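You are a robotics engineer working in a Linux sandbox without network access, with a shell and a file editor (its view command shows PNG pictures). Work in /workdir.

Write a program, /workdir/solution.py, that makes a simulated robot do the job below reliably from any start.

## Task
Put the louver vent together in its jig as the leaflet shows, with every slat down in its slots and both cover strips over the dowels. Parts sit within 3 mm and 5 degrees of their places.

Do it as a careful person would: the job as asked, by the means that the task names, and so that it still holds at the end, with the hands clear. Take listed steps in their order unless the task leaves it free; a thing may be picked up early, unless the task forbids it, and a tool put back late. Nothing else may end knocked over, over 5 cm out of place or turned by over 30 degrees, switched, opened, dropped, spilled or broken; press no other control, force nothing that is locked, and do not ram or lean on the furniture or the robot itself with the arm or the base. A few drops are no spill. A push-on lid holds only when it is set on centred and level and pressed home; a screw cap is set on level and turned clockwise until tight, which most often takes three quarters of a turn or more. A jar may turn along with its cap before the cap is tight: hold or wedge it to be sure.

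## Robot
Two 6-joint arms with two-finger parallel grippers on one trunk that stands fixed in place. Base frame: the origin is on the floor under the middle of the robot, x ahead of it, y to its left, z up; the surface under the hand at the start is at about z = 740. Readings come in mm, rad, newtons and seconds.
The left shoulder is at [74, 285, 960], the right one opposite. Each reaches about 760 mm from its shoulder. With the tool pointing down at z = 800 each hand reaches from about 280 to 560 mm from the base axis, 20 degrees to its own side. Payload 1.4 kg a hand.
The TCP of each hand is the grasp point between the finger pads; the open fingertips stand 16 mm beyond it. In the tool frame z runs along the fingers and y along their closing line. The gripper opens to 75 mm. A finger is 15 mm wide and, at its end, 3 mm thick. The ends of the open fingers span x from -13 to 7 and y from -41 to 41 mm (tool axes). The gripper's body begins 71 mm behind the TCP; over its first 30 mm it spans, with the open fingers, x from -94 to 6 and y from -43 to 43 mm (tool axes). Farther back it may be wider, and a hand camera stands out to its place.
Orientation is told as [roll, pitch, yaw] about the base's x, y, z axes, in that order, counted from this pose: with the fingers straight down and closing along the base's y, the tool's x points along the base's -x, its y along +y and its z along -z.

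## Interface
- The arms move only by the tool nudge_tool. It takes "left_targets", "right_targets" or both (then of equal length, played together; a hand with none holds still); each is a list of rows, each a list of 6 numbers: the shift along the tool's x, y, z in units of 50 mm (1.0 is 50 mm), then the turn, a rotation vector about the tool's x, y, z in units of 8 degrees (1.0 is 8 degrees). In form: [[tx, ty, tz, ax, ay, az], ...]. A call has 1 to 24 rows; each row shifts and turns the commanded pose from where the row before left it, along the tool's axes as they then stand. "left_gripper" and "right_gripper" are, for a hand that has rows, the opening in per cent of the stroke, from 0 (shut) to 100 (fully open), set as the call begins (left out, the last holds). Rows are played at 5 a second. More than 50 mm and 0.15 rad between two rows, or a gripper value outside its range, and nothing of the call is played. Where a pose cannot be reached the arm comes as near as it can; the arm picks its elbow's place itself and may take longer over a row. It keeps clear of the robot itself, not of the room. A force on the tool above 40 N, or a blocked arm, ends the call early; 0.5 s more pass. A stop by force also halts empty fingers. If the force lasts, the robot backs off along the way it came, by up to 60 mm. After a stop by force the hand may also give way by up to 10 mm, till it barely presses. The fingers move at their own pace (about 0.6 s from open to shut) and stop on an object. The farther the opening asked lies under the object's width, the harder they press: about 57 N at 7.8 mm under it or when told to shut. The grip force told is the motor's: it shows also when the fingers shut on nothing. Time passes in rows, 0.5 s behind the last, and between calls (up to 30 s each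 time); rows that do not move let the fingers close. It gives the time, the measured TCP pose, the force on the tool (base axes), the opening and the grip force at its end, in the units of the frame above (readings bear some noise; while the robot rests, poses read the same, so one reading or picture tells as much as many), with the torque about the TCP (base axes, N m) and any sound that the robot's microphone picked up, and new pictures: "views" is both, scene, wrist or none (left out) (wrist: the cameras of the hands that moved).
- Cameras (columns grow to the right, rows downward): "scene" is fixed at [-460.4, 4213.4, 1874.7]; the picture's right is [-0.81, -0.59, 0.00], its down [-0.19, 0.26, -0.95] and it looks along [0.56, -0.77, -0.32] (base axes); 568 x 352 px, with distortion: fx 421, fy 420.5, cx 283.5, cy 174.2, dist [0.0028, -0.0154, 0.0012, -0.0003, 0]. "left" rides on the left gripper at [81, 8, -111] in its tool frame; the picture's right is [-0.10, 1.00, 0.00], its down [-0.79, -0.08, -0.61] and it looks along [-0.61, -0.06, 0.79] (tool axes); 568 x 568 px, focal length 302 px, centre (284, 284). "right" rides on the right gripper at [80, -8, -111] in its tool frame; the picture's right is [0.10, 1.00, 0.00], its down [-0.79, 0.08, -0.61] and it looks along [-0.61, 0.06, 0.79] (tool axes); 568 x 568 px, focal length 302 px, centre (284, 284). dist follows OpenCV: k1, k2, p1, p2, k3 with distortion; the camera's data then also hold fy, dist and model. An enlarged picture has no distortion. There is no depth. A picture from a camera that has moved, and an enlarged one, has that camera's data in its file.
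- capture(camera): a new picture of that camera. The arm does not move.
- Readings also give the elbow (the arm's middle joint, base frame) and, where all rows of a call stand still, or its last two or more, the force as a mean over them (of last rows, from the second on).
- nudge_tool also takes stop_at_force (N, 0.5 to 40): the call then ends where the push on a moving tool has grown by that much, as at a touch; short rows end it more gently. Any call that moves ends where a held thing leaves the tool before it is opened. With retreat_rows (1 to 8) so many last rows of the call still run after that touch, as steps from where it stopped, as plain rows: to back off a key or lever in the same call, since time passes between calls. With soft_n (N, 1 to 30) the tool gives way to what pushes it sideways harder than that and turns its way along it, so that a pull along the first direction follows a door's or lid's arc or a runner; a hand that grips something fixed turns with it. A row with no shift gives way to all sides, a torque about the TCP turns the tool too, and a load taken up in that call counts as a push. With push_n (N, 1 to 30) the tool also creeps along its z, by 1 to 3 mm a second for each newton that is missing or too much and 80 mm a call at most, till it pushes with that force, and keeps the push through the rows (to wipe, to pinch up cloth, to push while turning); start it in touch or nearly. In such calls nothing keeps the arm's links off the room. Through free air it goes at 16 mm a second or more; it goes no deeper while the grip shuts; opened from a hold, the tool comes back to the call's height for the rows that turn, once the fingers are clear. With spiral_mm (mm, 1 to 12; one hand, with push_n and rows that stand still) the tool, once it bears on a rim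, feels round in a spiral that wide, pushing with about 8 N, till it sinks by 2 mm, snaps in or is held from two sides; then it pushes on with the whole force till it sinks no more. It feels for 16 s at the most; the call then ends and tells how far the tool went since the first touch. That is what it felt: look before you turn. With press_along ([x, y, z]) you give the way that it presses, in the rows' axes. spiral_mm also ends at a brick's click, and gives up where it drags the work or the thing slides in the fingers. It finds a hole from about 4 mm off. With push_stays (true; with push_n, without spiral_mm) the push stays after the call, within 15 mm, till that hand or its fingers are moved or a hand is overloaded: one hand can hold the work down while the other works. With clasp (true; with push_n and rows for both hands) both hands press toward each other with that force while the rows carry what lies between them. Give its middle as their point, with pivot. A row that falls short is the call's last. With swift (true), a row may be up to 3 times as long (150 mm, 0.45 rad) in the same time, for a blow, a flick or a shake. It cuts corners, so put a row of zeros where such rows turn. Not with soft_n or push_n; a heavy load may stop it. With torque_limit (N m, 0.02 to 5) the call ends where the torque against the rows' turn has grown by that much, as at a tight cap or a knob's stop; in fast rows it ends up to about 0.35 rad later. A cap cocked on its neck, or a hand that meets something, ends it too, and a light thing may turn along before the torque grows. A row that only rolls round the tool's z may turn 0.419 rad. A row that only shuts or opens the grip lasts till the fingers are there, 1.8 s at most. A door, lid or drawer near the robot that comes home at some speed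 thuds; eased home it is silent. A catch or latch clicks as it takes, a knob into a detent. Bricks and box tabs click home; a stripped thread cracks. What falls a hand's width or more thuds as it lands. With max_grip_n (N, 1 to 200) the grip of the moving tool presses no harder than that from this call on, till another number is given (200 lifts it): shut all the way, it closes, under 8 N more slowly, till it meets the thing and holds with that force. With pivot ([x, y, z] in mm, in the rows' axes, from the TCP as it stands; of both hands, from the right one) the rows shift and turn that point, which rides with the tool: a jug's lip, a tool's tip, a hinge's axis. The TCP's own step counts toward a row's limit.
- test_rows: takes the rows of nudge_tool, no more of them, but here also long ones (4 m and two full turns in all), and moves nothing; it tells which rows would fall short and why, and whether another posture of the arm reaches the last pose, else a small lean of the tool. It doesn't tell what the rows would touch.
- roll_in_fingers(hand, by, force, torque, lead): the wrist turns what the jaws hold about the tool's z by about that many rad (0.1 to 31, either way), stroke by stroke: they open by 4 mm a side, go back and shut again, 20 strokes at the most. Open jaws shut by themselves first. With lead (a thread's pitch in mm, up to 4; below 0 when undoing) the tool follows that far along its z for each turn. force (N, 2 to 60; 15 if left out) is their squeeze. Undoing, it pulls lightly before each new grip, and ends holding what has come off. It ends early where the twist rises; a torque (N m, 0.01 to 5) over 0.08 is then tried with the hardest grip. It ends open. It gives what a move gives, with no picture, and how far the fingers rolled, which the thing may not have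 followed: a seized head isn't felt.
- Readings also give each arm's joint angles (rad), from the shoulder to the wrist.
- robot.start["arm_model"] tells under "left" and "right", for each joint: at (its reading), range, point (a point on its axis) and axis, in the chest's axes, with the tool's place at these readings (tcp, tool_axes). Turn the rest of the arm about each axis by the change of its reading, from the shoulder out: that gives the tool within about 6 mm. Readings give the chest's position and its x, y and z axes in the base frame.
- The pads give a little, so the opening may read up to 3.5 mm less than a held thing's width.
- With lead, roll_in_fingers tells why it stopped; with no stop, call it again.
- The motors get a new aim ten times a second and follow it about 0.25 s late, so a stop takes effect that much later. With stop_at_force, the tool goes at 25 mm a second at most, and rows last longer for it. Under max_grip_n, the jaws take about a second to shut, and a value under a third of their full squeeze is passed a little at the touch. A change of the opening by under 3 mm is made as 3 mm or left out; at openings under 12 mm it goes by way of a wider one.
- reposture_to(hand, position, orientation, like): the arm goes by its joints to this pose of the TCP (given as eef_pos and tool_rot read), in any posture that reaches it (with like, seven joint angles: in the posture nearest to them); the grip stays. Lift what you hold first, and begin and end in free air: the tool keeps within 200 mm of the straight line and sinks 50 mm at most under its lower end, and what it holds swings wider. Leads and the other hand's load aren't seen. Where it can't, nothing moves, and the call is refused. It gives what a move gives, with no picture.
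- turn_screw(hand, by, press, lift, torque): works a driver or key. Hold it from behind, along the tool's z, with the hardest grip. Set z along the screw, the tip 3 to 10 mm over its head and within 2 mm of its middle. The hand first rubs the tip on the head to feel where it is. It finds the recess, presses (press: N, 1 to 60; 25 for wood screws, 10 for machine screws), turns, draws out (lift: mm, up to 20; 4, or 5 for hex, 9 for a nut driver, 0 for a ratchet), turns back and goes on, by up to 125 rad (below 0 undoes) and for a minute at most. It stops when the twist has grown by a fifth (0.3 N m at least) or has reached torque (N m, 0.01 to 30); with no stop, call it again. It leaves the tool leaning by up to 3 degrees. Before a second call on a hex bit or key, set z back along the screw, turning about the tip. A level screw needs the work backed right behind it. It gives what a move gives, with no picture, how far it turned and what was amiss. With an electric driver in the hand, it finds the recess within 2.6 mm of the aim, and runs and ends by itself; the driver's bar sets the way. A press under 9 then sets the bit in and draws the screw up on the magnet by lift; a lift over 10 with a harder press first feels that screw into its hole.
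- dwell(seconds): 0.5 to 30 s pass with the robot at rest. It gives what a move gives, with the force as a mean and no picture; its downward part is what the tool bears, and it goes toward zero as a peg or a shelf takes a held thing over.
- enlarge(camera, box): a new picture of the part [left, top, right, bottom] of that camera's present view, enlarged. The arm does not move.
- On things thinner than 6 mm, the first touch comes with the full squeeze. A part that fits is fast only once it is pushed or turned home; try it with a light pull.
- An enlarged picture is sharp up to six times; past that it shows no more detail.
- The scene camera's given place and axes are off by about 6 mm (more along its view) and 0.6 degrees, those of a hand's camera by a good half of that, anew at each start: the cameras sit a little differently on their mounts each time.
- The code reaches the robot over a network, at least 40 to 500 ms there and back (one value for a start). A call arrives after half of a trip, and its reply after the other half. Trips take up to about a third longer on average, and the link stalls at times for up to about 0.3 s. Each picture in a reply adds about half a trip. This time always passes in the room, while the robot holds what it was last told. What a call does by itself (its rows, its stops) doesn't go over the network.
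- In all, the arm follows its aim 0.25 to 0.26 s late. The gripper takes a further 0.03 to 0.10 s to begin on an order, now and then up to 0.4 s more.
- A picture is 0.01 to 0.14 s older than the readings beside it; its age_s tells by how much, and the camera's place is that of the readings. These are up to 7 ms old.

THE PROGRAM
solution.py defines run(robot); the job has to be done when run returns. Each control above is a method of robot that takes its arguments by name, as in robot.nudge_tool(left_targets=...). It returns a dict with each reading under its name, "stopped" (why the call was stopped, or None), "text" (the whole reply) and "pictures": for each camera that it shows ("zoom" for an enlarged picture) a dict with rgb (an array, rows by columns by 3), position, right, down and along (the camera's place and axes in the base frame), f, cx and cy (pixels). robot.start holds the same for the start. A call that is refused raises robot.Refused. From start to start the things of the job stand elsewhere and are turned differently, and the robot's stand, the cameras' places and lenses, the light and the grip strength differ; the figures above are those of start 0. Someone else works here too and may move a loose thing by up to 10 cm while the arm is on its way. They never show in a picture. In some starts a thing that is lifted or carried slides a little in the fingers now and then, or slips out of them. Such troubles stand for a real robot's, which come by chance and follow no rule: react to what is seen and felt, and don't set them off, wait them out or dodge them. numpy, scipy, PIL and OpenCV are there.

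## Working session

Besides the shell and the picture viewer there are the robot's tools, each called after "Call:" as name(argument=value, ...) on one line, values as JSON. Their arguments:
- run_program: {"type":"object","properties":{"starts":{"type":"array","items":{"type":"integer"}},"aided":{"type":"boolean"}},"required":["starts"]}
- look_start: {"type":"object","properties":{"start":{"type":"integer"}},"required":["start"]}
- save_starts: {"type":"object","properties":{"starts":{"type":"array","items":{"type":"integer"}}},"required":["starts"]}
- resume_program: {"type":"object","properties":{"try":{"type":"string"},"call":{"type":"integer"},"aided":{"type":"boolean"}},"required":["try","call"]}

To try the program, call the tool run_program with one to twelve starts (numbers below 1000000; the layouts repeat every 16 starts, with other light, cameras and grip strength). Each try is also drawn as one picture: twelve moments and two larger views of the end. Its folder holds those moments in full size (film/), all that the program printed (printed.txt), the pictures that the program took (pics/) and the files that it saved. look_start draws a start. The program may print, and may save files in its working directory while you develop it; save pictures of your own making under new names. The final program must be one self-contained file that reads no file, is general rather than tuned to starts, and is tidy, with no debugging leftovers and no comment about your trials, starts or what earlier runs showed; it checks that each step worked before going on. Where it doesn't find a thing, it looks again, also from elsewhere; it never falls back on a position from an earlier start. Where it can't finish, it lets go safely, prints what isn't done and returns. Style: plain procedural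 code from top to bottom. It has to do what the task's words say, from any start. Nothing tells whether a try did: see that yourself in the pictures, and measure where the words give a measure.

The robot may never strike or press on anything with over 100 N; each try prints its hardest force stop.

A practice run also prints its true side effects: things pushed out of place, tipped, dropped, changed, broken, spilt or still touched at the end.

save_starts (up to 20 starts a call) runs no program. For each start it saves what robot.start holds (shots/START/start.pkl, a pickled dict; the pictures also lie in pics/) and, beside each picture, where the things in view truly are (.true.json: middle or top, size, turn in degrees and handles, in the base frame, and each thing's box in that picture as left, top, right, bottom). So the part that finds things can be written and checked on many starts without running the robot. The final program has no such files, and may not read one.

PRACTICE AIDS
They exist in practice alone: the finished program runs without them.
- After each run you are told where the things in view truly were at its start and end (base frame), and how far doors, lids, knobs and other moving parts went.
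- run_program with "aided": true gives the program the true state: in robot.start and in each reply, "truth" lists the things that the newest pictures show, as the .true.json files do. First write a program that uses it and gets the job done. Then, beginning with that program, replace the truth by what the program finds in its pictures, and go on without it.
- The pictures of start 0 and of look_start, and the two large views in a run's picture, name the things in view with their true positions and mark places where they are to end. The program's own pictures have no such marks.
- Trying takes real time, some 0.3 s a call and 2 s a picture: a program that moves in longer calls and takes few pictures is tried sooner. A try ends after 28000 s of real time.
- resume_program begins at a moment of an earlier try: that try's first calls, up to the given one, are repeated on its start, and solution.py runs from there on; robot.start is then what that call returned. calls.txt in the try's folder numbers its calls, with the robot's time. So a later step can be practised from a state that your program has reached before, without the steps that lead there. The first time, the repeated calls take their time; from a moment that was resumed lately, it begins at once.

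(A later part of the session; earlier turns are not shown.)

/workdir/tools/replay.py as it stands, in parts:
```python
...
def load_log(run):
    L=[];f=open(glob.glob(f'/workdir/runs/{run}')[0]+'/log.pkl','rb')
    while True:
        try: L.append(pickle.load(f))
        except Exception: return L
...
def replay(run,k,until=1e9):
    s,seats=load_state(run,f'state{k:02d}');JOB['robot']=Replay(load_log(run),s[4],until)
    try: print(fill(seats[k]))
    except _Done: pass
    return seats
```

```bash
cd /workdir; cat src/c_filter.py; cat tools/trace.py; cat tools/build.sh; cat tools/drops.py; ls runs; nproc; free -g
```

```text
# ---------------------------------------------------------------- the filter
# Each node is a frame that hangs on a parent: the floor (None), a hand or another node. Its error
# is a twist in its own axes. A hand's true pose follows from its reading and the arm's errors.

PLAY = spread(1.2, 0.2)        # what the arm's error model leaves over at any one posture


def new_states(sigmas):
    P = JOB['P']
    JOB['P'] = np.pad(P, (0, len(sigmas)))
    at = slice(len(P), len(P) + len(sigmas))
    JOB['P'][at, at] = np.diag(np.square(sigmas))
    return at


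def set_node(name, parent, T, sigmas, kind=None):
    """Make a node, or start it afresh, at the pose T in its parent's frame."""
    if name not in NODE:
        NODE[name] = dict(at=new_states(sigmas), kind=kind)
    at, P = NODE[name]['at'], JOB['P']
    P[at], P[:, at] = 0, 0
    P[at, at] = np.diag(np.square(sigmas))
    NODE[name].update(parent=parent, T=T, known=True)


def loosen(name, sigmas, about=np.eye(4)):
    """Add doubt to a node, told in a frame that has the given pose in the node's own."""
    at, root = NODE[name]['at'], adjoint(about) * sigmas
    JOB['P'][at, at] += root @ root.T


def start_filter(start):
    JOB.update(P=np.zeros((0, 0)), rng=np.random.default_rng(1), shyness=0, bench=None)
    for hand in HANDS:
        learn_arm(start, hand)
        ARM[hand].update(read=reading(start, hand), command=reading(start, hand), bias=np.zeros(6),
                         at=new_states([0.035] * 6 + [0, 0.002, 0.003, 0.025, 0.025, 0.02]))
        set_node(hand + ' base', None, np.eye(4), np.zeros(6))
        loosen(hand + ' base', spread(6, 1.2), frame(ARM[hand]['base'] + UP * ARM[hand]['shoulder'][1]))
        set_node(hand + ' play', None, np.eye(4), PLAY)
        mount = inv(ARM[hand]['read']) @ camera_pose(start['pictures'][hand])
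        set_node(hand + ' camera', hand, mount, spread(3, 0.45))
    take_reading(start)


def reading(reply, hand):
    R = Rotation.from_euler('xyz', reply[hand + '_tool_rot']).as_matrix() @ np.diag([-1.0, 1.0, -1.0])
    return frame(reply[hand + '_eef_pos'], R)


def camera_pose(picture):
    axes = np.c_[picture['right'], picture['down'], picture['along']]
    return frame(picture['position'], Rotation.from_matrix(axes).as_matrix())


def take_reading(reply):
    """Follow the arms to their new readings; the farther one went, the less its play is known."""
    JOB['reply'] = {key: value for key, value in reply.items() if key != 'pictures'}
    for hand in HANDS:
        arm, play = ARM[hand], NODE[hand + ' play']
        T = reading(reply, hand)
        mm, degrees = gap(arm['read'], T)
        far = mm / 200 + degrees / 35
        keep = np.exp(-far ** 2 / (far + 0.5))
        play['T'] = twist(keep * untwist(play['T']))
        JOB['P'][play['at']] *= keep
        JOB['P'][:, play['at']] *= keep
        loosen(hand + ' play', PLAY * np.sqrt(1 - keep ** 2))
        arm.update(read=T, angles=angles(hand, T)[0], width=reply[hand + '_width'], true=None)


def tool_state(hand):
    arm = ARM[hand]
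    if arm['true'] is None:
        T, points, axes = true_pose(hand, arm['angles'])
        joints = np.c_[np.cross(points, axes), axes].T
        arm['true'] = T, np.c_[joints, joints * weight_torques(hand, arm['angles'])]
    return arm['true']


def pose(name):
    if name is None:
        return np.eye(4)
    if name in HANDS:
        return tool_state(name)[0]
    return pose(NODE[name]['parent']) @ NODE[name]['T']


def influence(name):
    """How a frame's pose in the room moves with each state of the filter."""
    if name is None:
        return np.zeros((6, len(JOB['P'])))
    if name in HANDS:
        B = influence(name + ' base')
        B[:, NODE[name + ' play']['at']] = adjoint(pose(name))
        B[:, ARM[name]['at']] = tool_state(name)[1]
        return B
    B = influence(NODE[name]['parent'])
    B[:, NODE[name]['at']] += adjoint(pose(name))
    return B


def relation(name, other, offset=np.eye(4)):
    """How the twist of a frame against another moves with the states, in the first one's axes."""
    return adjoint(inv(pose(name) @ offset)) @ (influence(name) - influence(other))


def absorb(A, H, g, floor):
    """Take in a measurement of the twist A x, given by its information H and gradient g."""
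    P = JOB['P']
    PA = P @ A.T
    K = PA @ np.linalg.inv(np.eye(6) + H @ (A @ PA + np.diag(floor ** 2)))
    dx = K @ g
    P -= K @ H @ PA.T
    JOB['P'] = (P + P.T) / 2
    for node in NODE.values():
        node['T'] = node['T'] @ twist(dx[node['at']])
    for arm in ARM.values():
        arm.update(errors=arm['errors'] + dx[arm['at']], true=None)


def snapshot():
    return JOB['P'].copy(), {k: dict(v) for k, v in NODE.items()}, {k: dict(v) for k, v in ARM.items()}


def restore(saved):
    JOB['P'] = saved[0].copy()
    for table, kept in zip((NODE, ARM), saved[1:]):
        table.clear()
        table.update({k: dict(v) for k, v in kept.items()})


def known(name):
    return name is None or name in HANDS or NODE[name]['known'] and known(NODE[name]['parent'])


def things():
    return [name for name, node in NODE.items() if node['kind'] and known(name)]


def family(name):
    """A thing and what stands in it."""
    return [name] + [n for n, node in NODE.items() if node['parent'] == name and node['known']]
# development tail: wraps the program's functions, writes trace.txt, overlay pictures and a replay log
import pickle,time,os,traceback
np.set_printoptions(precision=1,suppress=True,linewidth=200)
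TR=dict(f=None,n=0,calls=0,views=0,t0=time.time(),log=[],stop=globals().get('STOP_AFTER'),pics=True,quiet=0)
def note(*a):
    print(f"[{TR['calls']}]",*a,file=TR['f'],flush=True)
def _draw(v,names=None):
    im=np.clip(np.exp(v['log'])-12,0,255)[...,::-1]/255.;im=(255*im**.8).astype(np.uint8)
    im=cv2.resize(im,None,fx=1.5,fy=1.5,interpolation=cv2.INTER_CUBIC);C=pose(v['hand']+' camera');B=bodies_in_room(v['hand'])
    for n in things():
        if n in('comb','block'):continue
        e,uv,nn,J=visible_edges(v,C,NODE[n]['kind'],pose(n),B)
        for p in (uv+.5)*1.5-.5: cv2.circle(im,tuple((p*16).astype(int).tolist()),18,(255,0,255) if names and n in names else (0,255,0),-1,cv2.LINE_AA,4)
    cv2.imwrite(f"v{v['id']:03d}.jpg",im[::-1,::-1],[1,85])
def _dump(fn,x=None): pickle.dump((snapshot(),JOB['reply'],JOB['rng'],JOB['seated'],TR['calls'],TR['views'],x,JOB['bench']),open(fn+'.pkl','wb'))
def _wrap(name,before=None,after=None):
    f=globals()[name]
    def g(*a,**k):
        c=before(*a,**k) if before else None
        try: r=f(*a,**k)
        except Setback as e:
            if not getattr(e,'told',0): e.told=1;note('SETBACK in',name,':',e);_dump(f"sb{TR['calls']:04d}",(name,a,k))
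            raise
        if after: after(r,c,*a,**k)
        return r
    globals()[name]=g
def _tell(leg):
    G=leg['grasp'];k=NODE[leg['name']]['kind']
    o=f"{leg['name']} {leg['hand']} cost {leg['cost']:.1f} tip {put(G,[(0,0,16)])[0]} z {G[:3,2].round(2).tolist()}"
    if 'approach' in leg: o+=f" open {leg['opening']:.0f} askew {min(gap(leg['approach'],S@G)[1] for S in symmetries(k)):.0f}"
    return o+(f" stop {leg['stopover'][:3,3]} aloft {leg['aloft']}" if 'stopover' in leg else f" lift {leg['part'][2,3]:.1f} rel {leg['release']:.0f}")
def _dt(A,B): d=untwist(inv(A)@B);return np.r_[d[:3],np.degrees(d[3:])]
def _mv(r,c,*a): TR['views']+=1;r['id']=TR['views'];r['call']=TR['calls']
_wrap('make_view',after=_mv)
_wrap('next_leg',after=lambda r,c,*s:note('LEG',_tell(r)))
def _rf(r,c,name,views,*a,**k):
    s=snapshot();t=[measure_all(v,[name])[name] for v in views];restore(s)
    note('  refit',name,r is not None,'v',[v['id'] for v in views],'moved',_dt(c,NODE[name]['T']),'tally',*[x.round().astype(int).ravel().tolist() for x in t])
    if TR['pics']:
        for v in views: take_reading(v['reply']);_draw(v,[name])
    restore(s)
_wrap('refit',lambda name,*a,**k:NODE[name]['T'],_rf)
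_wrap('settle',lambda *a,**k:TR['calls'],lambda r,c,h,T,*a,**k:note('  settle',h[0],TR['calls']-c,_dt(T,pose(h))) if TR['calls']-c>2 or gap(T,pose(h))[0]>1 else 0)
_wrap('set_grip',after=lambda r,c,h,w:note(f"  grip {h[0]} {w:.0f} -> {ARM[h]['width']} {JOB['reply'][h+'_grip_force']}N"))
def _os(r,c,*a):
    if TR.get('last')!=r.round(2).tolist(): note('  off',r.ravel(),'F',JOB['reply'][NODE[a[0]]['parent']+'_wrist_force'] if NODE[a[0]]['parent'] in HANDS else '')
    TR['last']=r.round(2).tolist()
_wrap('off_seat',after=_os)
def _fd(r,c,names,views,*a,**k):
    if not names: return
    note('  find',names,r,[(n,pose(n)[:3,3].round().tolist(),round(np.degrees(np.arctan2(pose(n)[1,0],pose(n)[0,0])))) for n in names if known(n)],'v',views[0]['id'],views[-1]['id'])
    if len(views)<5 and TR['pics']:
        s=snapshot()
        for v in views: take_reading(v['reply']);_draw(v,names)
        restore(s)
def _fb4(names,views,*a):
    if len(a)>1: _dump(f"find{TR['calls']:04d}",(names,[(v['hand'],v['call'],v['reply']) for v in views],a[0]))
_wrap('find',_fb4,_fd)
for _n in('take','leave','put_in','check_seat','go','glide','choose_view','plan_leg'): _wrap(_n)
for _n in('search','push_home','drive_again','put_away','park'): _wrap(_n,lambda *a,_n=_n:note(' ',_n,[x for x in a if isinstance(x,str)]))
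class _Stop(BaseException): pass
def _fb(seat):
    _dump(f"state{len(JOB['seated']):02d}")
    if TR['stop'] is not None and len(JOB['seated'])>=TR['stop']: raise _Stop()
    note('SEAT',len(JOB['seated']),seat['title'],f"t={time.time()-TR['t0']:.0f} cpu={time.process_time():.0f}")
_wrap('fill',_fb)
class _Robot:
    def __init__(s,r): s.r=r;s.start=r.start;s.file=open('log.pkl','wb');s.keep('start',{},r.start)
    def keep(s,n,k,q):
        q=dict(q)
        if q.get('pictures'): q['pictures']={c:dict(p,rgb=cv2.imencode('.png',np.asarray(p['rgb']))[1]) for c,p in q['pictures'].items() if c!='scene'}
        pickle.dump((n,k,q),s.file);s.file.flush()
    def __getattr__(s,n):
        if n=='Refused': return s.r.Refused
        def f(**k):
            q=getattr(s.r,n)(**k);TR['calls']+=1;s.keep(n,k,q)
            if q.get('stopped'): note('  STOPPED',q['stopped'])
            for l in q['text'].split('\n'):
                if 'reach' in l or 'sound' in l or 'hear' in l: note('  TEXT',l[:200])
            return q
        return f
_run=run
if globals().get('RESUME'):
    _S=pickle.load(open(RESUME,'rb'));_ls=list_seats
    def start_filter(start): restore(_S[0]);JOB.update(reply=_S[1],rng=_S[2],seated=_S[3],bench=_S[7],shyness=0,missed=[]);TR['views']=_S[5];take_reading(start)
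    def measure_fingers(v): pass
    def survey(): pass
    def list_seats():
        seats=_ls()
        for s,n in zip(seats,_S[3]): s['name']=n
        return seats[len(_S[3]):]
    def _run(robot):
        JOB.update(robot=robot);build_models();start_filter(robot.start);TR['calls']=_S[4]
        for seat in list_seats():
            try: fill(seat)
            except DeadEnd as why: print('Not done',seat['title'],why);break
def run(robot):
    TR['f']=TR['f'] or open('trace.txt','w')
    try: _run(robot if getattr(robot,'replay',0) is True else _Robot(robot))
    except _Stop: pass
    except Exception: note(traceback.format_exc());print(traceback.format_exc()[-300:])
    note('END',len(JOB['seated']),f"t={time.time()-TR['t0']:.0f} cpu={time.process_time():.0f} rss={__import__('resource').getrusage(0).ru_maxrss//1000}");print('seated',len(JOB['seated']))
#!/bin/bash
# build.sh [stop_after|None|clean] [RUN STATE] [extra.py]
cd /workdir; cat src/*.py > solution.py
if [ "$1" != clean ]; then echo "STOP_AFTER=${1:-None}" >> solution.py
 if [ -n "$2" ]; then echo "RESUME='/workdir/runs/$2/$3.pkl'" >> solution.py; python3 -c "import pickle;print('call',pickle.load(open('runs/$2/$3.pkl','rb'))[4])" 2>/dev/null; fi
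 cat tools/trace.py >> solution.py; [ -n "$4" ] && cat $4 >> solution.py; fi
python3 -m py_compile solution.py && wc -l solution.py
# development only: lets a carried part fall now and then, to practise the recovery
_play,_DR=play,dict(rng=None,done={})
def play(hand,commands,width=None,**o):
    import inspect
    _DR['rng']=_DR['rng'] or np.random.default_rng(int(abs(JOB['reply']['left_eef_pos'][0])*1000)+TR['calls']);R=_DR['rng']
    name=ARM[hand]['holds'];st=[f.function for f in inspect.stack(0)[1:6]]
    if name and not _DR['done'].get(name) and len(commands)>5 and ('go' in st or 'take' in st or 'settle' in st) and 'drive_again' not in st:
        if R.random()<DROP[NODE[name]['kind'].split()[-1]]*(1 if 'go' in st else 0.3):
            _DR['done'][name]=1;n=int(R.integers(3,len(commands)));_play(hand,commands[:n],width,**o)
            note('  DROP',name,st[:4],pose(name)[:3,3]);_play(hand,[ARM[hand]['command']]*5,ARM[hand]['width']+14);_play(hand,[ARM[hand]['command']]*6,0);return False
    return _play(hand,commands,width,**o)
DROP=dict(stile=.25,rail=.2,dowel=.15,slat=.18,strip=.4)
002_start1
003_start0
004_start0
005_start0
005_start16
005_start32
006_start16
007_start0
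007_start1
007_start2
007_start3
007_start4
007_start5
007_start6
007_start7
008_start10
008_start11
008_start12
008_start13
008_start14
008_start15
008_start8
008_start9
009_start14
010_start14
010_start8
011_start1
011_start14
011_start3
011_start8
012_start14
012_start8
013_start14
014_start14
015_start1
015_start14
015_start3
015_start8
016_start1
016_start14
016_start3
016_start8
017_start1
018_start1
019_start1
019_start14
019_start3
019_start5
020_start100
020_start101
020_start102
020_start103
020_start104
020_start105
020_start96
020_start98
021_start100
021_start106
021_start107
021_start108
021_start109
021_start111
021_start97
021_start99
2
               total        used        free      shared  buff/cache   available
Mem:               3           0           3           0           0           3
Swap:              0           0           0
```

```bash
cd /workdir; cat tools/replay.py; cat tools/vs.py; ls runs/021_start109 | grep -v '^v' | tr '\n' ' '; awk -F'[][]' '$2>=820' runs/021_start109/trace.txt | cut -c1-190 | grep -v 'settle\|  off' | head -150
```

```text
# exec after dev.py:  replay(run, state, calls=None) runs fill() from a saved state on the logged replies
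import pickle
class _Done(BaseException): pass
def load_log(run):
    L=[];f=open(glob.glob(f'/workdir/runs/{run}')[0]+'/log.pkl','rb')
    while True:
        try: L.append(pickle.load(f))
        except Exception: return L
def decode(q):
    q=dict(q)
    if q.get('pictures'): q['pictures']={c:dict(p,rgb=cv2.imdecode(p['rgb'],1)) for c,p in q['pictures'].items()}
    return q
class Replay:
    replay=True
    class Refused(Exception): pass
    def __init__(s,L,at,until): s.L=L;s.at=at;s.until=until;s.start=decode(L[0][2])
    def __getattr__(s,n):
        def f(**k):
            s.at+=1
            if s.at>=len(s.L) or s.at>s.until or s.L[s.at][0]!=n: print('replay ends at',s.at,n);raise _Done()
            return decode(s.L[s.at][2])
        return f
def load_state(run,name):
    build_models();s=pickle.load(open(glob.glob(f'/workdir/runs/{run}')[0]+f'/{name}.pkl','rb'))
    restore(s[0]);JOB.update(reply=s[1],rng=s[2],seated=s[3],eyes=[],setbacks=[],missed=[],shyness=0);JOB['bench']=s[7] if len(s)>7 else ConvexHull(np.vstack([marks(n) for n in things()])[:,:2]).equations;seats=list_seats()
    for seat,n in zip(seats,s[3]): seat['name']=n
    return s,seats
def replay(run,k,until=1e9):
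    s,seats=load_state(run,f'state{k:02d}');JOB['robot']=Replay(load_log(run),s[4],until)
    try: print(fill(seats[k]))
    except _Done: pass
    return seats
import sys,cv2,numpy as np,glob
run=glob.glob(f'/workdir/runs/{sys.argv[1]}')[0];cols=int(sys.argv[2]);size=int(sys.argv[3]);ims=[]
for k in sys.argv[4:]:
    im=cv2.imread(f'{run}/v{int(k):03d}.jpg');im=cv2.resize(im,(size,size),interpolation=cv2.INTER_AREA)
    cv2.putText(im,k,(5,22),0,.7,(0,255,255),2);ims.append(im)
ims+=[0*ims[0]]*(-len(ims)%cols)
cv2.imwrite('/workdir/view/a.jpg',np.vstack([np.hstack(ims[i:i+cols]) for i in range(0,len(ims),cols)]),[1,88])
calls.txt film film.png find0072.pkl find0307.pkl find0311.pkl find0431.pkl find0435.pkl find0473.pkl find0478.pkl find0483.pkl find0754.pkl find0960.pkl find1307.pkl log.pkl pics printed.txt sb0063.pkl sb0143.pkl sb0158.pkl sb0298.pkl sb0421.pkl sb0462.pkl sb0464.pkl sb0745.pkl sb0834.pkl sb0847.pkl sb0951.pkl sb0999.pkl sb1039.pkl sb1081.pkl sb1124.pkl sb1145.pkl sb1167.pkl sb1191.pkl sb1298.pkl sb1337.pkl sb1354.pkl sb1369.pkl sb1384.pkl sb1406.pkl sb1448.pkl sb1465.pkl sb1480.pkl sb1506.pkl sb1552.pkl sb1577.pkl sb1610.pkl sb1636.pkl sb1677.pkl sb1693.pkl solution.py state00.pkl state01.pkl state02.pkl state03.pkl state04.pkl state05.pkl state06.pkl state07.pkl state08.pkl state09.pkl state10.pkl state11.pkl state12.pkl state13.pkl trace.txt [826]   refit slat 6 True v [180, 181] moved [-0.1 -0.4 -0.6  0.9 -1.2 -0.1] tally [50, 56, 10, 12] [28, 35, 3, 4]
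[834] SETBACK in put_in : the slat 6 did not go in
[835] LEG slat 6 right cost 1.4 tip [-11.8   0.5   8.3] z [0.19, -0.01, -0.98] lift 1.5 rel 21
[842]   refit slat 6 True v [182, 183] moved [-0.1 -0.1 -0.2  0.2  0.5 -0.2] tally [41, 52, 13, 15] [28, 35, 3, 4]
[847] SETBACK in glide : the arm was stopped
[848] LEG slat 6 right cost 4.3 tip [-11.8   0.6   8.4] z [0.2, -0.02, -0.98] lift 1.5 rel 20
[857]   refit slat 6 True v [185, 186] moved [ 0.4 -0.5 -9.1 -0.4 -2.   0.2] tally [45, 48, 10, 12] [25, 35, 3, 4]
[869]   refit slat 6 True v [188] moved [ 0.1  0.1  0.2  0.2 -0.2  0. ] tally [24, 28, 0, 0]
[870]   grip r 20 -> 20.6 0.1N
[877]   refit slat 6 True v [190, 192] moved [-0.2 -0.2 -1.5  1.9 -0.  -0.1] tally [30, 32, 0, 0] [23, 34, 3, 3]
[877] SEAT 11 slat 4 from the left t=2058 cpu=92
[878] LEG slat 5 right cost 0.2 tip [-0.7  0.   7.5] z [0.21, 0.0, -0.98] open 26 askew 0 lift 1.5 rel 22
[882]   refit slat 5 True v [194] moved [ 0. -0.  0. -0. -0.  0.] tally [38, 43, 2, 2]
[887]   refit slat 5 True v [196] moved [-0. -0.  0. -0.  0.  0.] tally [35, 43, 15, 18]
[893]   grip r 0 -> 4.9 50.9N
[896] LEG slat 5 right cost 0.1 tip [-0.7  0.   7.5] z [0.21, 0.0, -0.98] lift 1.5 rel 21
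[906]   refit slat 5 True v [198, 199] moved [ 0.1 -0.4 -1.4  1.  -1.1 -0.4] tally [52, 54, 18, 20] [23, 26, 1, 1]
[914]   refit slat 5 True v [201] moved [-0.   0.5 -0.1  1.8  0.1  0.3] tally [29, 31, 0, 0]
[915]   grip r 21 -> 21.0 0.0N
[922]   refit slat 5 True v [203, 205] moved [-0.  -0.4 -1.2  1.7  0.   0.1] tally [29, 33, 0, 0] [24, 36, 0, 0]
[922] SEAT 12 slat 5 from the left t=2143 cpu=96
[923] LEG slat 4 right cost 0.1 tip [-0.7  0.   7.5] z [0.21, 0.0, -0.98] open 26 askew 0 lift 1.5 rel 22
[927]   refit slat 4 True v [207] moved [-0. -0. -0. -0.  0. -0.] tally [28, 43, 2, 2]
[930]   refit slat 4 True v [208] moved [-0. -0.  0. -0.  0.  0.] tally [30, 39, 21, 24]
[934]   grip r 0 -> 4.9 51.1N
[937] LEG slat 4 right cost 0.0 tip [-0.7  0.   7.5] z [0.21, 0.0, -0.98] lift 1.5 rel 21
[946]   refit slat 4 True v [210, 211] moved [ 1.2 -0.4 -0.8  0.8 -1.1 -0.4] tally [49, 53, 11, 13] [20, 26, 4, 4]
[951] SETBACK in glide : the arm was stopped
[953]   search ['slat 4']
[960]   find ['slat 4'] True [('slat 4', [511.0, 89.0, 786.0], -14)] v 212 213
[961] LEG slat 4 right cost 1.0 tip [-12.    0.    7.5] z [0.21, 0.0, -0.98] open 26 askew 4 lift 1.5 rel 22
[965]   refit slat 4 True v [215] moved [ 0.9 -4.8 -0.1 -1.4  1.1 -1.8] tally [46, 61, 1, 4]
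[969]   grip r 0 -> 4.9 51.4N
[972] LEG slat 4 right cost 0.0 tip [-12.    0.    7.5] z [0.21, 0.0, -0.98] lift 1.5 rel 21
[979]   refit slat 4 False v [216, 217] moved [0. 0. 0. 0. 0. 0.] tally [13, 54, 3, 14] [23, 35, 0, 4]
[984]   refit slat 4 True v [218, 219] moved [ 3.1 -0.2  0.1  0.8 -3.7  0.3] tally [11, 52, 2, 15] [24, 32, 2, 4]
[991]   refit slat 4 True v [221, 222] moved [-1.8 -0.1 11.   0.4 -2.8  0.1] tally [6, 41, 7, 22] [20, 23, 2, 4]
[999] SETBACK in put_in : the slat 4 did not go in
[1000] LEG slat 4 right cost 1.1 tip [-13.    0.5  -2. ] z [0.1, -0.02, -1.0] lift 1.5 rel 21
[1010]   refit slat 4 False v [224, 225] moved [0. 0. 0. 0. 0. 0.] tally [10, 53, 4, 20] [21, 32, 2, 4]
[1016]   refit slat 4 True v [227, 228] moved [  0.5  -0.2 -14.2   0.   -5.   -0.1] tally [10, 58, 2, 12] [19, 22, 3, 4]
[1022]   refit slat 4 True v [230, 231] moved [-0.2  0.1 12.7  0.  -0.3  0. ] tally [6, 37, 1, 16] [18, 22, 3, 4]
[1037]   refit slat 4 True v [233] moved [  0.5  -0.2  -5.4  -0.4 -13.2   0.3] tally [24, 31, 4, 9]
[1039] SETBACK in put_in : the slat 4 did not go in
[1040] LEG slat 4 right cost 11.2 tip [-11.    0.7   8.8] z [-0.23, -0.01, -0.97] stop [395.5 -88.  890.8] aloft True
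[1047] LEG slat 4 left cost 6.8 tip [-23.3   0.   10. ] z [0.57, 0.0, -0.82] open 26 askew 0 lift 1.5 rel 22
[1052]   refit slat 4 True v [235] moved [ 0.   0.2  0.1 -0.1 -0.7  0.6] tally [47, 70, 0, 4]
[1056]   grip l 0 -> 4.9 50.9N
[1057]   grip r 25 -> 24.8 0.0N
[1059] LEG slat 4 left cost 0.0 tip [-23.3   0.   10. ] z [0.57, 0.0, -0.82] lift 1.5 rel 21
[1068]   refit slat 4 True v [237, 238] moved [ 6.  -0.  13.6 -0.1 -0.3 -0.7] tally [8, 39, 3, 24] [19, 29, 0, 2]
[1074]   refit slat 4 True v [240, 241] moved [ 1.4 -0.   8.3  0.  -4.2 -0.1] tally [7, 35, 3, 24] [17, 26, 0, 2]
[1081]   refit slat 4 True v [243, 244] moved [-20.8  -0.   -9.8  -0.1  -5.6   0.2] tally [3, 12, 3, 10] [22, 33, 1, 4]
[1081] SETBACK in put_in : the slat 4 had slid in the fingers
[1082] LEG slat 4 left cost 13.9 tip [-10.6  -0.3   1.4] z [0.42, 0.01, -0.91] stop [435.4 -50.7 921.9] aloft True
[1087] LEG slat 4 right cost 7.1 tip [-0.6  0.  10. ] z [0.57, 0.0, -0.82] open 26 askew 0 lift 1.5 rel 22
[1092]   refit slat 4 True v [246] moved [  3.7   0.9 -19.4   1.6  -0.5   1.2] tally [23, 40, 2, 4]
[1096]   grip r 0 -> 4.5 51.0N
[1097]   grip l 25 -> 24.8 0.0N
[1099] LEG slat 4 right cost 0.0 tip [-0.6  0.  10. ] z [0.57, 0.0, -0.82] lift 1.5 rel 20
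[1099]   park ['left']
[1111]   refit slat 4 False v [248, 249] moved [0. 0. 0. 0. 0. 0.] tally [12, 58, 2, 18] [10, 37, 2, 2]
[1118]   refit slat 4 False v [251, 252] moved [0. 0. 0. 0. 0. 0.] tally [5, 54, 1, 14] [9, 36, 2, 2]
[1124]   refit slat 4 False v [254, 255] moved [0. 0. 0. 0. 0. 0.] tally [5, 49, 3, 22] [11, 37, 1, 2]
[1124] SETBACK in put_in : the slat 4 was not seen in the hand
[1125] LEG slat 4 right cost 1.0 tip [-0.6  0.  10. ] z [0.57, 0.0, -0.82] lift 1.5 rel 20
[1134]   refit slat 4 False v [257, 258] moved [0. 0. 0. 0. 0. 0.] tally [8, 51, 5, 24] [12, 37, 2, 2]
[1140]   refit slat 4 False v [260, 261] moved [0. 0. 0. 0. 0. 0.] tally [6, 48, 6, 17] [10, 37, 2, 2]
[1145]   refit slat 4 False v [262, 263] moved [0. 0. 0. 0. 0. 0.] tally [11, 53, 5, 22] [10, 37, 2, 2]
[1145] SETBACK in put_in : the slat 4 was not seen in the hand
[1146] LEG slat 4 right cost 4.0 tip [-0.6  0.  10. ] z [0.57, 0.0, -0.82] lift 1.5 rel 20
[1155]   refit slat 4 False v [265, 266] moved [0. 0. 0. 0. 0. 0.] tally [5, 45, 4, 24] [10, 37, 2, 2]
[1160]   refit slat 4 False v [267, 268] moved [0. 0. 0. 0. 0. 0.] tally [7, 39, 2, 15] [11, 37, 2, 2]
[1167]   refit slat 4 False v [270, 271] moved [0. 0. 0. 0. 0. 0.] tally [8, 74, 3, 18] [9, 36, 2, 2]
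[1167] SETBACK in put_in : the slat 4 was not seen in the hand
[1168] LEG slat 4 right cost 9.0 tip [-0.6  0.  10. ] z [0.57, 0.0, -0.82] lift 1.5 rel 20
[1177]   refit slat 4 False v [273, 274] moved [0. 0. 0. 0. 0. 0.] tally [7, 68, 0, 0] [11, 37, 2, 2]
[1184]   refit slat 4 False v [276, 277] moved [0. 0. 0. 0. 0. 0.] tally [8, 51, 2, 13] [11, 37, 2, 2]
[1191]   refit slat 4 False v [279, 280] moved [0. 0. 0. 0. 0. 0.] tally [10, 57, 5, 18] [9, 36, 2, 2]
[1191] SETBACK in put_in : the slat 4 was not seen in the hand
[1192] LEG slat 4 right cost 11.0 tip [-0.6  0.  10. ] z [0.57, 0.0, -0.82] stop [456.1 -44.4 923.5] aloft True
[1197] LEG slat 4 left cost 8.0 tip [-11.9   0.   10.9] z [0.71, 0.0, -0.71] open 26 askew 0 lift 10.0 rel 22
[1201]   refit slat 4 True v [282] moved [-0.3 -0.  -0.3 -0.1 -0.   0. ] tally [41, 72, 0, 4]
[1205]   grip l 0 -> 5.2 51.3N
[1206]   grip r 24 -> 24.8 0.0N
[1208] LEG slat 4 left cost 1.0 tip [-11.9   0.   10.9] z [0.71, 0.0, -0.71] lift 10.0 rel 21
[1208]   park ['right']
[1221]   refit slat 4 True v [284, 286] moved [-2.2 -0.1 11.  -0.5 -1.5 -0.8] tally [7, 32, 5, 16] [22, 35, 2, 2]
[1227]   refit slat 4 False v [288, 289] moved [0. 0. 0. 0. 0. 0.] tally [7, 28, 3, 16] [23, 35, 1, 2]
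[1233]   refit slat 4 True v [291, 292] moved [-0.4 -0.1  0.5  0.   0.1 -0.1] tally [10, 33, 1, 2] [21, 35, 1, 2]
[1248]   refit slat 4 True v [294] moved [-0.4  0.   0.  -0.1 -0.1 -0.1] tally [14, 16, 1, 1]
[1249]   grip l 21 -> 21.0 0.1N
[1256]   refit slat 4 False v [296, 298] moved [0. 0. 0. 0. 0. 0.] tally [9, 29, 0, 2] [18, 45, 0, 0]
[1263]   refit slat 4 True v [300, 302] moved [ 0.   0.5  2.  -2.7 -0.3  0.3] tally [19, 47, 2, 4] [20, 44, 0, 0]
[1263]   push_home []
[1277]   refit slat 4 True v [304, 306] moved [-0.  -1.1 -1.   1.3 -0.2  0.4] tally [28, 50, 0, 2] [21, 52, 0, 0]
[1277] SEAT 13 slat 6 from the left t=3121 cpu=154
[1278] LEG slat 3 right cost 0.1 tip [-0.7  0.   7.5] z [0.21, 0.0, -0.98] open 26 askew 0 lift 1.5 rel 22
[1278]   park ['left']
[1284]   refit slat 3 True v [308] moved [-0.  0. -0.  0.  0. -0.] tally [38, 43, 2, 2]
[1288]   refit slat 3 True v [310] moved [ 0. -0.  0. -0.  0. -0.] tally [30, 39, 21, 24]
[1295]   grip r 0 -> 4.9 51.3N
[1296]   DROP slat 3 ['glide', 'g', 'take', 'g'] [ 479.6 -179.   784.6]
[1298] SETBACK in glide : the arm was stopped
[1300]   search ['slat 3']
[1307]   find ['slat 3'] True [('slat 3', [483.0, -179.0, 767.0], -92)] v 311 312
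[1308] LEG slat 3 right cost 0.5 tip [-23.4   0.    6. ] z [0.0, 0.0, -1.0] open 26 askew 0 lift 1.5 rel 22
[1312]   refit slat 3 True v [314] moved [ 1.6 -0.5  1.   1.6 -0.2 -0.1] tally [37, 46, 5, 6]
[1315]   grip r 0 -> 4.9 50.7N
[1318] LEG slat 3 right cost 0.0 tip [-23.4   0.    6. ] z [0.0, 0.0, -1.0] lift 1.5 rel 21
[1329]   refit slat 3 True v [316, 317] moved [ 0.4 -0.1  3.   0.8  0.4 -0. ] tally [49, 57, 8, 12] [16, 19, 3, 4]
[1337] SETBACK in put_in : the slat 3 did not go in
[1338] LEG slat 3 right cost 1.1 tip [-23.8   0.1   2.8] z [0.01, -0.01, -1.0] lift 1.5 rel 21
[1346]   refit slat 3 True v [319, 320] moved [-0.1 -0.1  1.8  0.3 -0.6 -0.1] tally [49, 53, 13, 20] [14, 19, 2, 4]
[1354] SETBACK in put_in : the slat 3 did not go in
[1355] LEG slat 3 right cost 4.1 tip [-23.6   0.2   1. ] z [-0.0, -0.02, -1.0] lift 1.5 rel 21
[1362]   refit slat 3 True v [321, 322] moved [ 0.2  0.  -1.3 -0.1 -0.3  0.1] tally [35, 48, 15, 16] [14, 19, 4, 4]
[1369] SETBACK in put_in : the slat 3 did not go in
[1370] LEG slat 3 right cost 9.1 tip [-23.8   0.2   2.5] z [-0.01, -0.02, -1.0] lift 1.5 rel 21
[1378]   refit slat 3 True v [324, 325] moved [ 0.1  0.   0.8  0.2 -0.6 -0. ] tally [64, 70, 15, 18] [14, 19, 3, 4]
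[1384] SETBACK in put_in : the slat 3 did not go in
[1385] LEG slat 3 right cost 16.2 tip [-23.9   0.1   2.1] z [-0.02, -0.02, -1.0] lift 1.5 rel 21
[1394]   refit slat 3 True v [327, 328] moved [ 0.2  0.  -0.8 -0.3 -0.4  0.1] tally [35, 54, 4, 12] [12, 19, 3, 4]
[1400]   refit slat 3 True v [330, 331] moved [-0.  -0.  -1.1 -0.4  0.3  0. ] tally [30, 46, 14, 17] [12, 19, 3, 4]
[1406] SETBACK in put_in : the slat 3 did not go in
[1407] LEG slat 3 left cost 18.3 tip [56.1  0.3 -0. ] z [0.21, 0.98, -0.0] open 56 askew 0 stop [443.4 -12.9 904.1] aloft True
[1411]   refit slat 3 True v [333] moved [-0.1 -0.   0.1 -0.  -0.  -0.1] tally [24, 26, 6, 6]
[1415]   grip l 0 -> 34.6 50.3N
[1416]   grip r 25 -> 24.8 0.1N
[1418] LEG slat 3 right cost 5.7 tip [-34.8   0.    6. ] z [0.0, 0.0, -1.0] open 26 askew 0 lift 1.5 rel 22
[1422]   refit slat 3 True v [335] moved [-0.6  0.6  0.1  0.5 -0.4 -0.1] tally [40, 60, 4, 6]
[1428]   grip r 0 -> 4.9 50.2N
[1429]   grip l 55 -> 54.9 0.0N
[1431] LEG slat 3 right cost 0.0 tip [-34.8   0.    6. ] z [0.0, 0.0, -1.0] lift 1.5 rel 21
[1441]   refit slat 3 True v [337, 339] moved [-0.7 -0.1 -0.7  0.5 -0.5 -0.2] tally [38, 47, 19, 24] [20, 28, 3, 4]
[1448] SETBACK in put_in : the slat 3 did not go in
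[1449] LEG slat 3 right cost 1.0 tip [-34.1   0.1   7. ] z [-0.01, -0.01, -1.0] lift 1.5 rel 21
[1459]   refit slat 3 True v [341, 343] moved [ 0.1  0.1  1.1  0.2 -0.6  0.1] tally [64, 73, 12, 18] [21, 26, 4, 4]
[1465] SETBACK in put_in : the slat 3 did not go in
[1466] LEG slat 3 right cost 4.0 tip [-34.1   0.    6.3] z [-0.02, -0.01, -1.0] lift 1.5 rel 21
[1475]   refit slat 3 True v [345, 347] moved [ 0.2  0.  -0.   0.2 -0.9  0.1] tally [51, 55, 17, 18] [16, 20, 3, 4]
[1480] SETBACK in put_in : the slat 3 did not go in
[1481] LEG slat 3 right cost 9.1 tip [-34.2   0.1   6.9] z [-0.03, -0.02, -1.0] lift 1.5 rel 21
[1491]   refit slat 3 True v [349, 351] moved [ 0.2 -0.2 -0.4 -0.4 -0.5 -0.1] tally [31, 47, 12, 22] [13, 18, 3, 4]
[1499]   refit slat 3 True v [353, 355] moved [-0.2 -0.  -0.   0.2 -0.1 -0.1] tally [30, 51, 14, 17] [14, 17, 4, 4]
[1506] SETBACK in put_in : the slat 3 did not go in
[1507] LEG slat 3 right cost 11.7 tip [-34.2   0.2   7.6] z [-0.04, -0.01, -1.0] stop [481.9 -17.4 920.2] aloft True
[1514] LEG slat 3 left cost 10.9 tip [33.6  0.  10.9] z [0.71, 0.0, -0.71] open 26 askew 0 lift 18.0 rel 22
[1519]   refit slat 3 True v [357] moved [ 0.1  0.1 -0.1  0.2  0.5  0. ] tally [36, 61, 0, 2]
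[1523]   grip l 0 -> 4.9 51.3N
```

```bash
cd /workdir; python3 tools/vs.py 021_start109 3 560 212 213 215 216 218 221
```

```text
(no output)
```

View /workdir/view/a.jpg

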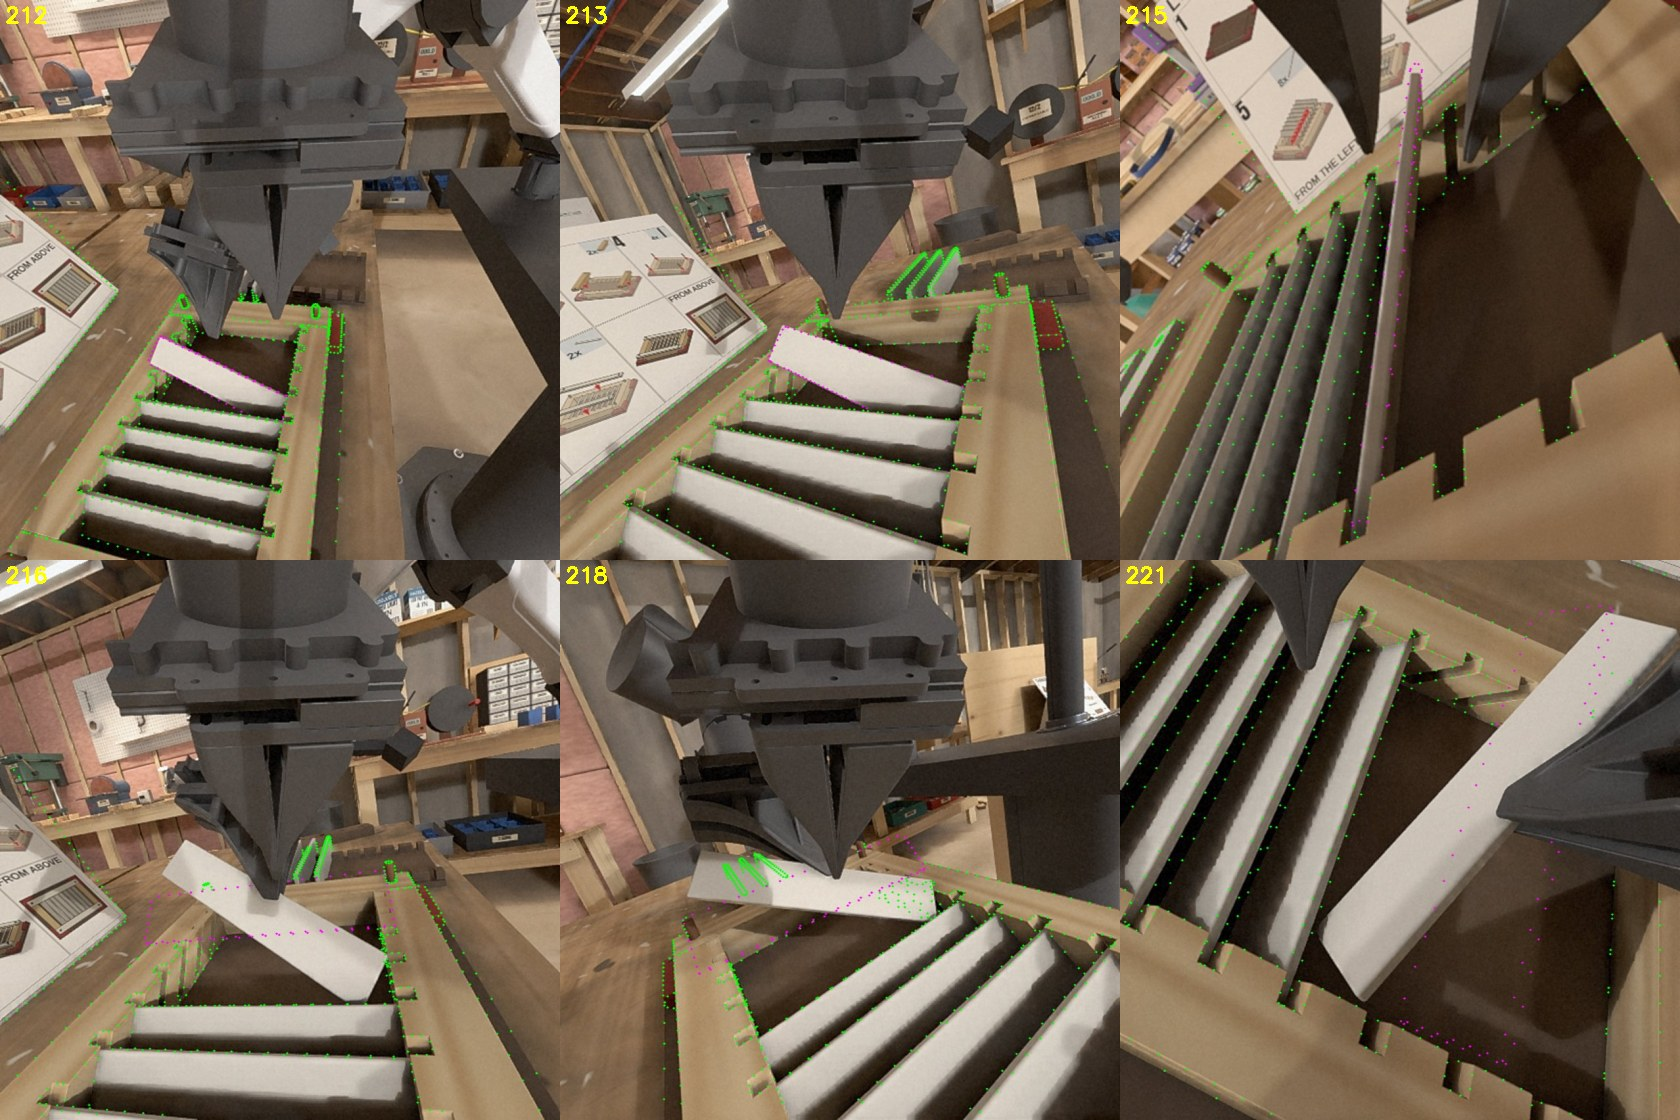

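```bash
cd /workdir; cat > /tmp/t1.py <<'E'
exec(open('tools/dev.py').read()); exec(open('tools/replay.py').read())
import sys
L=load_log(sys.argv[1]);last={}
pat=sys.argv[2].split(',');lo=int(sys.argv[3]);hi=int(sys.argv[4])
for i,(n,k,q) in enumerate(L):
    for t in q.get('truth') or []:
        if any(p in t['name'] for p in pat):
            c=np.r_[t.get('centre',t.get('top')),t.get('yaw',0),t.get('tilt',0)]
            if lo<=i<=hi and t['name'] in last and np.abs(c-last[t['name']]).max()>2.5: print(i,t['name'],last[t['name']].round(),c.round())
            if t['name'] not in last or np.abs(c-last[t['name']]).max()>2.5: last[t['name']]=c
E
python3 /tmp/t1.py 021_start109 stile,jig,rail 700 2000 | head -40; awk -F'[][]' '$2>=1523' runs/021_start109/trace.txt | cut -c1-170 | grep -v 'settle\|  off\|refit' | head -60
```

```text
700 slotted stile [611. 120. 771. -90.   0.] [408. 120. 771. -90.   0.]
700 short rail [509. -29. 771.   0.   0.] [509. 270. 771.   0.   0.]
700 slotted stile [408. 120. 771. -90.   0.] [611. 121. 771. -90.   0.]
700 short rail [509. 270. 771.   0.   0.] [509. -29. 771.   0.   0.]
701 slotted stile [611. 121. 771. -90.   0.] [408. 121. 771. -90.   0.]
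701 short rail [509. -29. 771.   0.   0.] [509. 270. 771.   0.   0.]
701 slotted stile [408. 121. 771. -90.   0.] [611. 121. 771. -90.   0.]
701 short rail [509. 270. 771.   0.   0.] [509. -29. 771.   0.   0.]
702 slotted stile [611. 121. 771. -90.   0.] [408. 121. 771. -90.   0.]
702 short rail [509. -29. 771.   0.   0.] [509. 270. 771.   0.   0.]
702 slotted stile [408. 121. 771. -90.   0.] [611. 121. 771. -90.   0.]
702 short rail [509. 270. 771.   0.   0.] [509. -29. 771.   0.   0.]
703 slotted stile [611. 121. 771. -90.   0.] [408. 121. 771. -90.   0.]
703 short rail [509. -29. 771.   0.   0.] [509. 270. 771.   0.   0.]
703 slotted stile [408. 121. 771. -90.   0.] [611. 121. 771. -90.   0.]
703 short rail [509. 270. 771.   0.   0.] [509. -29. 771.   0.   0.]
704 slotted stile [611. 121. 771. -90.   0.] [408. 121. 771. -90.   0.]
704 short rail [509. -29. 771.   0.   0.] [509. 270. 771.   0.   0.]
704 slotted stile [408. 121. 771. -90.   0.] [611. 121. 771. -90.   0.]
704 short rail [509. 270. 771.   0.   0.] [509. -29. 771.   0.   0.]
705 slotted stile [611. 121. 771. -90.   0.] [408. 121. 771. -90.   0.]
705 short rail [509. -29. 771.   0.   0.] [509. 270. 771.   0.   0.]
705 slotted stile [408. 121. 771. -90.   0.] [611. 121. 771. -90.   0.]
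705 short rail [509. 270. 771.   0.   0.] [509. -29. 771.   0.   0.]
706 slotted stile [611. 121. 771. -90.   0.] [408. 121. 771. -90.   0.]
706 short rail [509. -29. 771.   0.   0.] [509. 270. 771.   0.   0.]
706 slotted stile [408. 121. 771. -90.   0.] [611. 121. 771. -90.   0.]
706 short rail [509. 270. 771.   0.   0.] [509. -29. 771.   0.   0.]
707 slotted stile [611. 121. 771. -90.   0.] [408. 121. 771. -90.   0.]
707 short rail [509. -29. 771.   0.   0.] [509. 270. 771.   0.   0.]
707 slotted stile [408. 121. 771. -90.   0.] [611. 121. 771. -90.   0.]
707 short rail [509. 270. 771.   0.   0.] [509. -29. 771.   0.   0.]
708 slotted stile [611. 121. 771. -90.   0.] [408. 121. 771. -90.   0.]
708 short rail [509. -29. 771.   0.   0.] [509. 270. 771.   0.   0.]
708 slotted stile [408. 121. 771. -90.   0.] [611. 121. 771. -90.   0.]
708 short rail [509. 270. 771.   0.   0.] [509. -29. 771.   0.   0.]
709 slotted stile [611. 121. 771. -90.   0.] [408. 121. 771. -90.   0.]
709 short rail [509. -29. 771.   0.   0.] [509. 270. 771.   0.   0.]
709 slotted stile [408. 121. 771. -90.   0.] [611. 121. 771. -90.   0.]
709 short rail [509. 270. 771.   0.   0.] [509. -29. 771.   0.   0.]
[1523]   grip l 0 -> 4.9 51.3N
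[1524]   grip r 25 -> 24.8 0.1N
[1526] LEG slat 3 left cost 2.1 tip [33.6  0.  10.9] z [0.71, 0.0, -0.71] lift 18.0 rel 21
[1526]   park ['right']
[1552] SETBACK in put_in : the slat 3 did not go in
[1553] LEG slat 3 left cost 3.1 tip [32.9  0.6 13.5] z [0.72, -0.02, -0.7] lift 18.0 rel 21
[1577] SETBACK in put_in : the slat 3 did not go in
[1578] LEG slat 3 left cost 6.0 tip [31.   0.8 13.9] z [0.72, -0.02, -0.7] lift 18.0 rel 21
[1610] SETBACK in put_in : the slat 3 did not go in
[1611] LEG slat 3 left cost 10.3 tip [30.4  0.9 14.8] z [0.71, -0.03, -0.71] lift 10.0 rel 21
[1636] SETBACK in put_in : the slat 3 did not go in
[1637] LEG slat 3 left cost 12.2 tip [29.4  1.2 16. ] z [0.73, -0.02, -0.68] stop [ 485.9 -139.2  917.4] aloft True
[1637]   park ['right']
[1645] LEG slat 3 right cost 7.0 tip [-23.4   0.    6. ] z [0.0, 0.0, -1.0] open 26 askew 0 lift 1.5 rel 22
[1653]   grip r 0 -> 4.9 50.9N
[1654]   grip l 25 -> 24.8 0.2N
[1656] LEG slat 3 right cost 0.1 tip [-23.4   0.    6. ] z [0.0, 0.0, -1.0] lift 1.5 rel 21
[1656]   park ['left']
[1677] SETBACK in put_in : the slat 3 did not go in
[1678] LEG slat 3 right cost 1.0 tip [-22.9   0.2  10.4] z [0.02, -0.01, -1.0] lift 1.5 rel 21
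[1693] SETBACK in put_in : the slat 3 did not go in
[1695]   put_away ['right']
[1698]   grip r 23 -> 22.8 0.0N
[1699]   park ['right']
[1702]   park ['left']
[1704] END 13 t=4230 cpu=199 rss=440Traceback (most recent call last):
  File "/tmp/t1.py", line 9, in <module>
    if lo<=i<=hi and t['name'] in last and np.abs(c-last[t['name']]).max()>2.5: print(i,t['name'],last[t['name']].round(),c.round())
                                                                                ~~~~~^^^^^^^^^^^^^^^^^^^^^^^^^^^^^^^^^^^^^^^^^^^^^^^
BrokenPipeError: [Errno 32] Broken pipe
```

```bash
cd /workdir; cat > tools/tm.py <<'E'
# tm.py RUN names lo hi : prints when things of these names truly stood somewhere new
exec(open('tools/dev.py').read()); exec(open('tools/replay.py').read())
import sys
L=load_log(sys.argv[1]);seen={}
pat=sys.argv[2].split(',');lo=int(sys.argv[3]);hi=int(sys.argv[4]);tol=float(sys.argv[5]) if len(sys.argv)>5 else 2.5;n=0
for i,(_,k,q) in enumerate(L):
    for t in q.get('truth') or []:
        if any(p in t['name'] for p in pat):
            c=np.r_[t.get('centre',t.get('top')),t.get('yaw',0),t.get('tilt',0)];S=seen.setdefault(t['name'],[])
            if not S or np.abs(np.array(S)-c).max(1).min()>tol:
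                S.append(c)
                if lo<=i<=hi and n<40: n+=1;print(i,t['name'],c.round().tolist())
E
python3 tools/tm.py 021_start109 stile,jig 700 2000; python3 tools/vs.py 021_start109 3 520 300 304 316 319 324 341
```

```text
1041 slotted stile [382.0, 114.0, 808.0, -80.0, 20.0]
1041 slotted stile [585.0, 156.0, 807.0, -80.0, 16.0]
1042 slotted stile [388.0, 60.0, 772.0, -41.0, 4.0]
1042 slotted stile [538.0, 228.0, 779.0, -42.0, 4.0]
1083 slotted stile [384.0, 31.0, 772.0, -39.0, 4.0]
```

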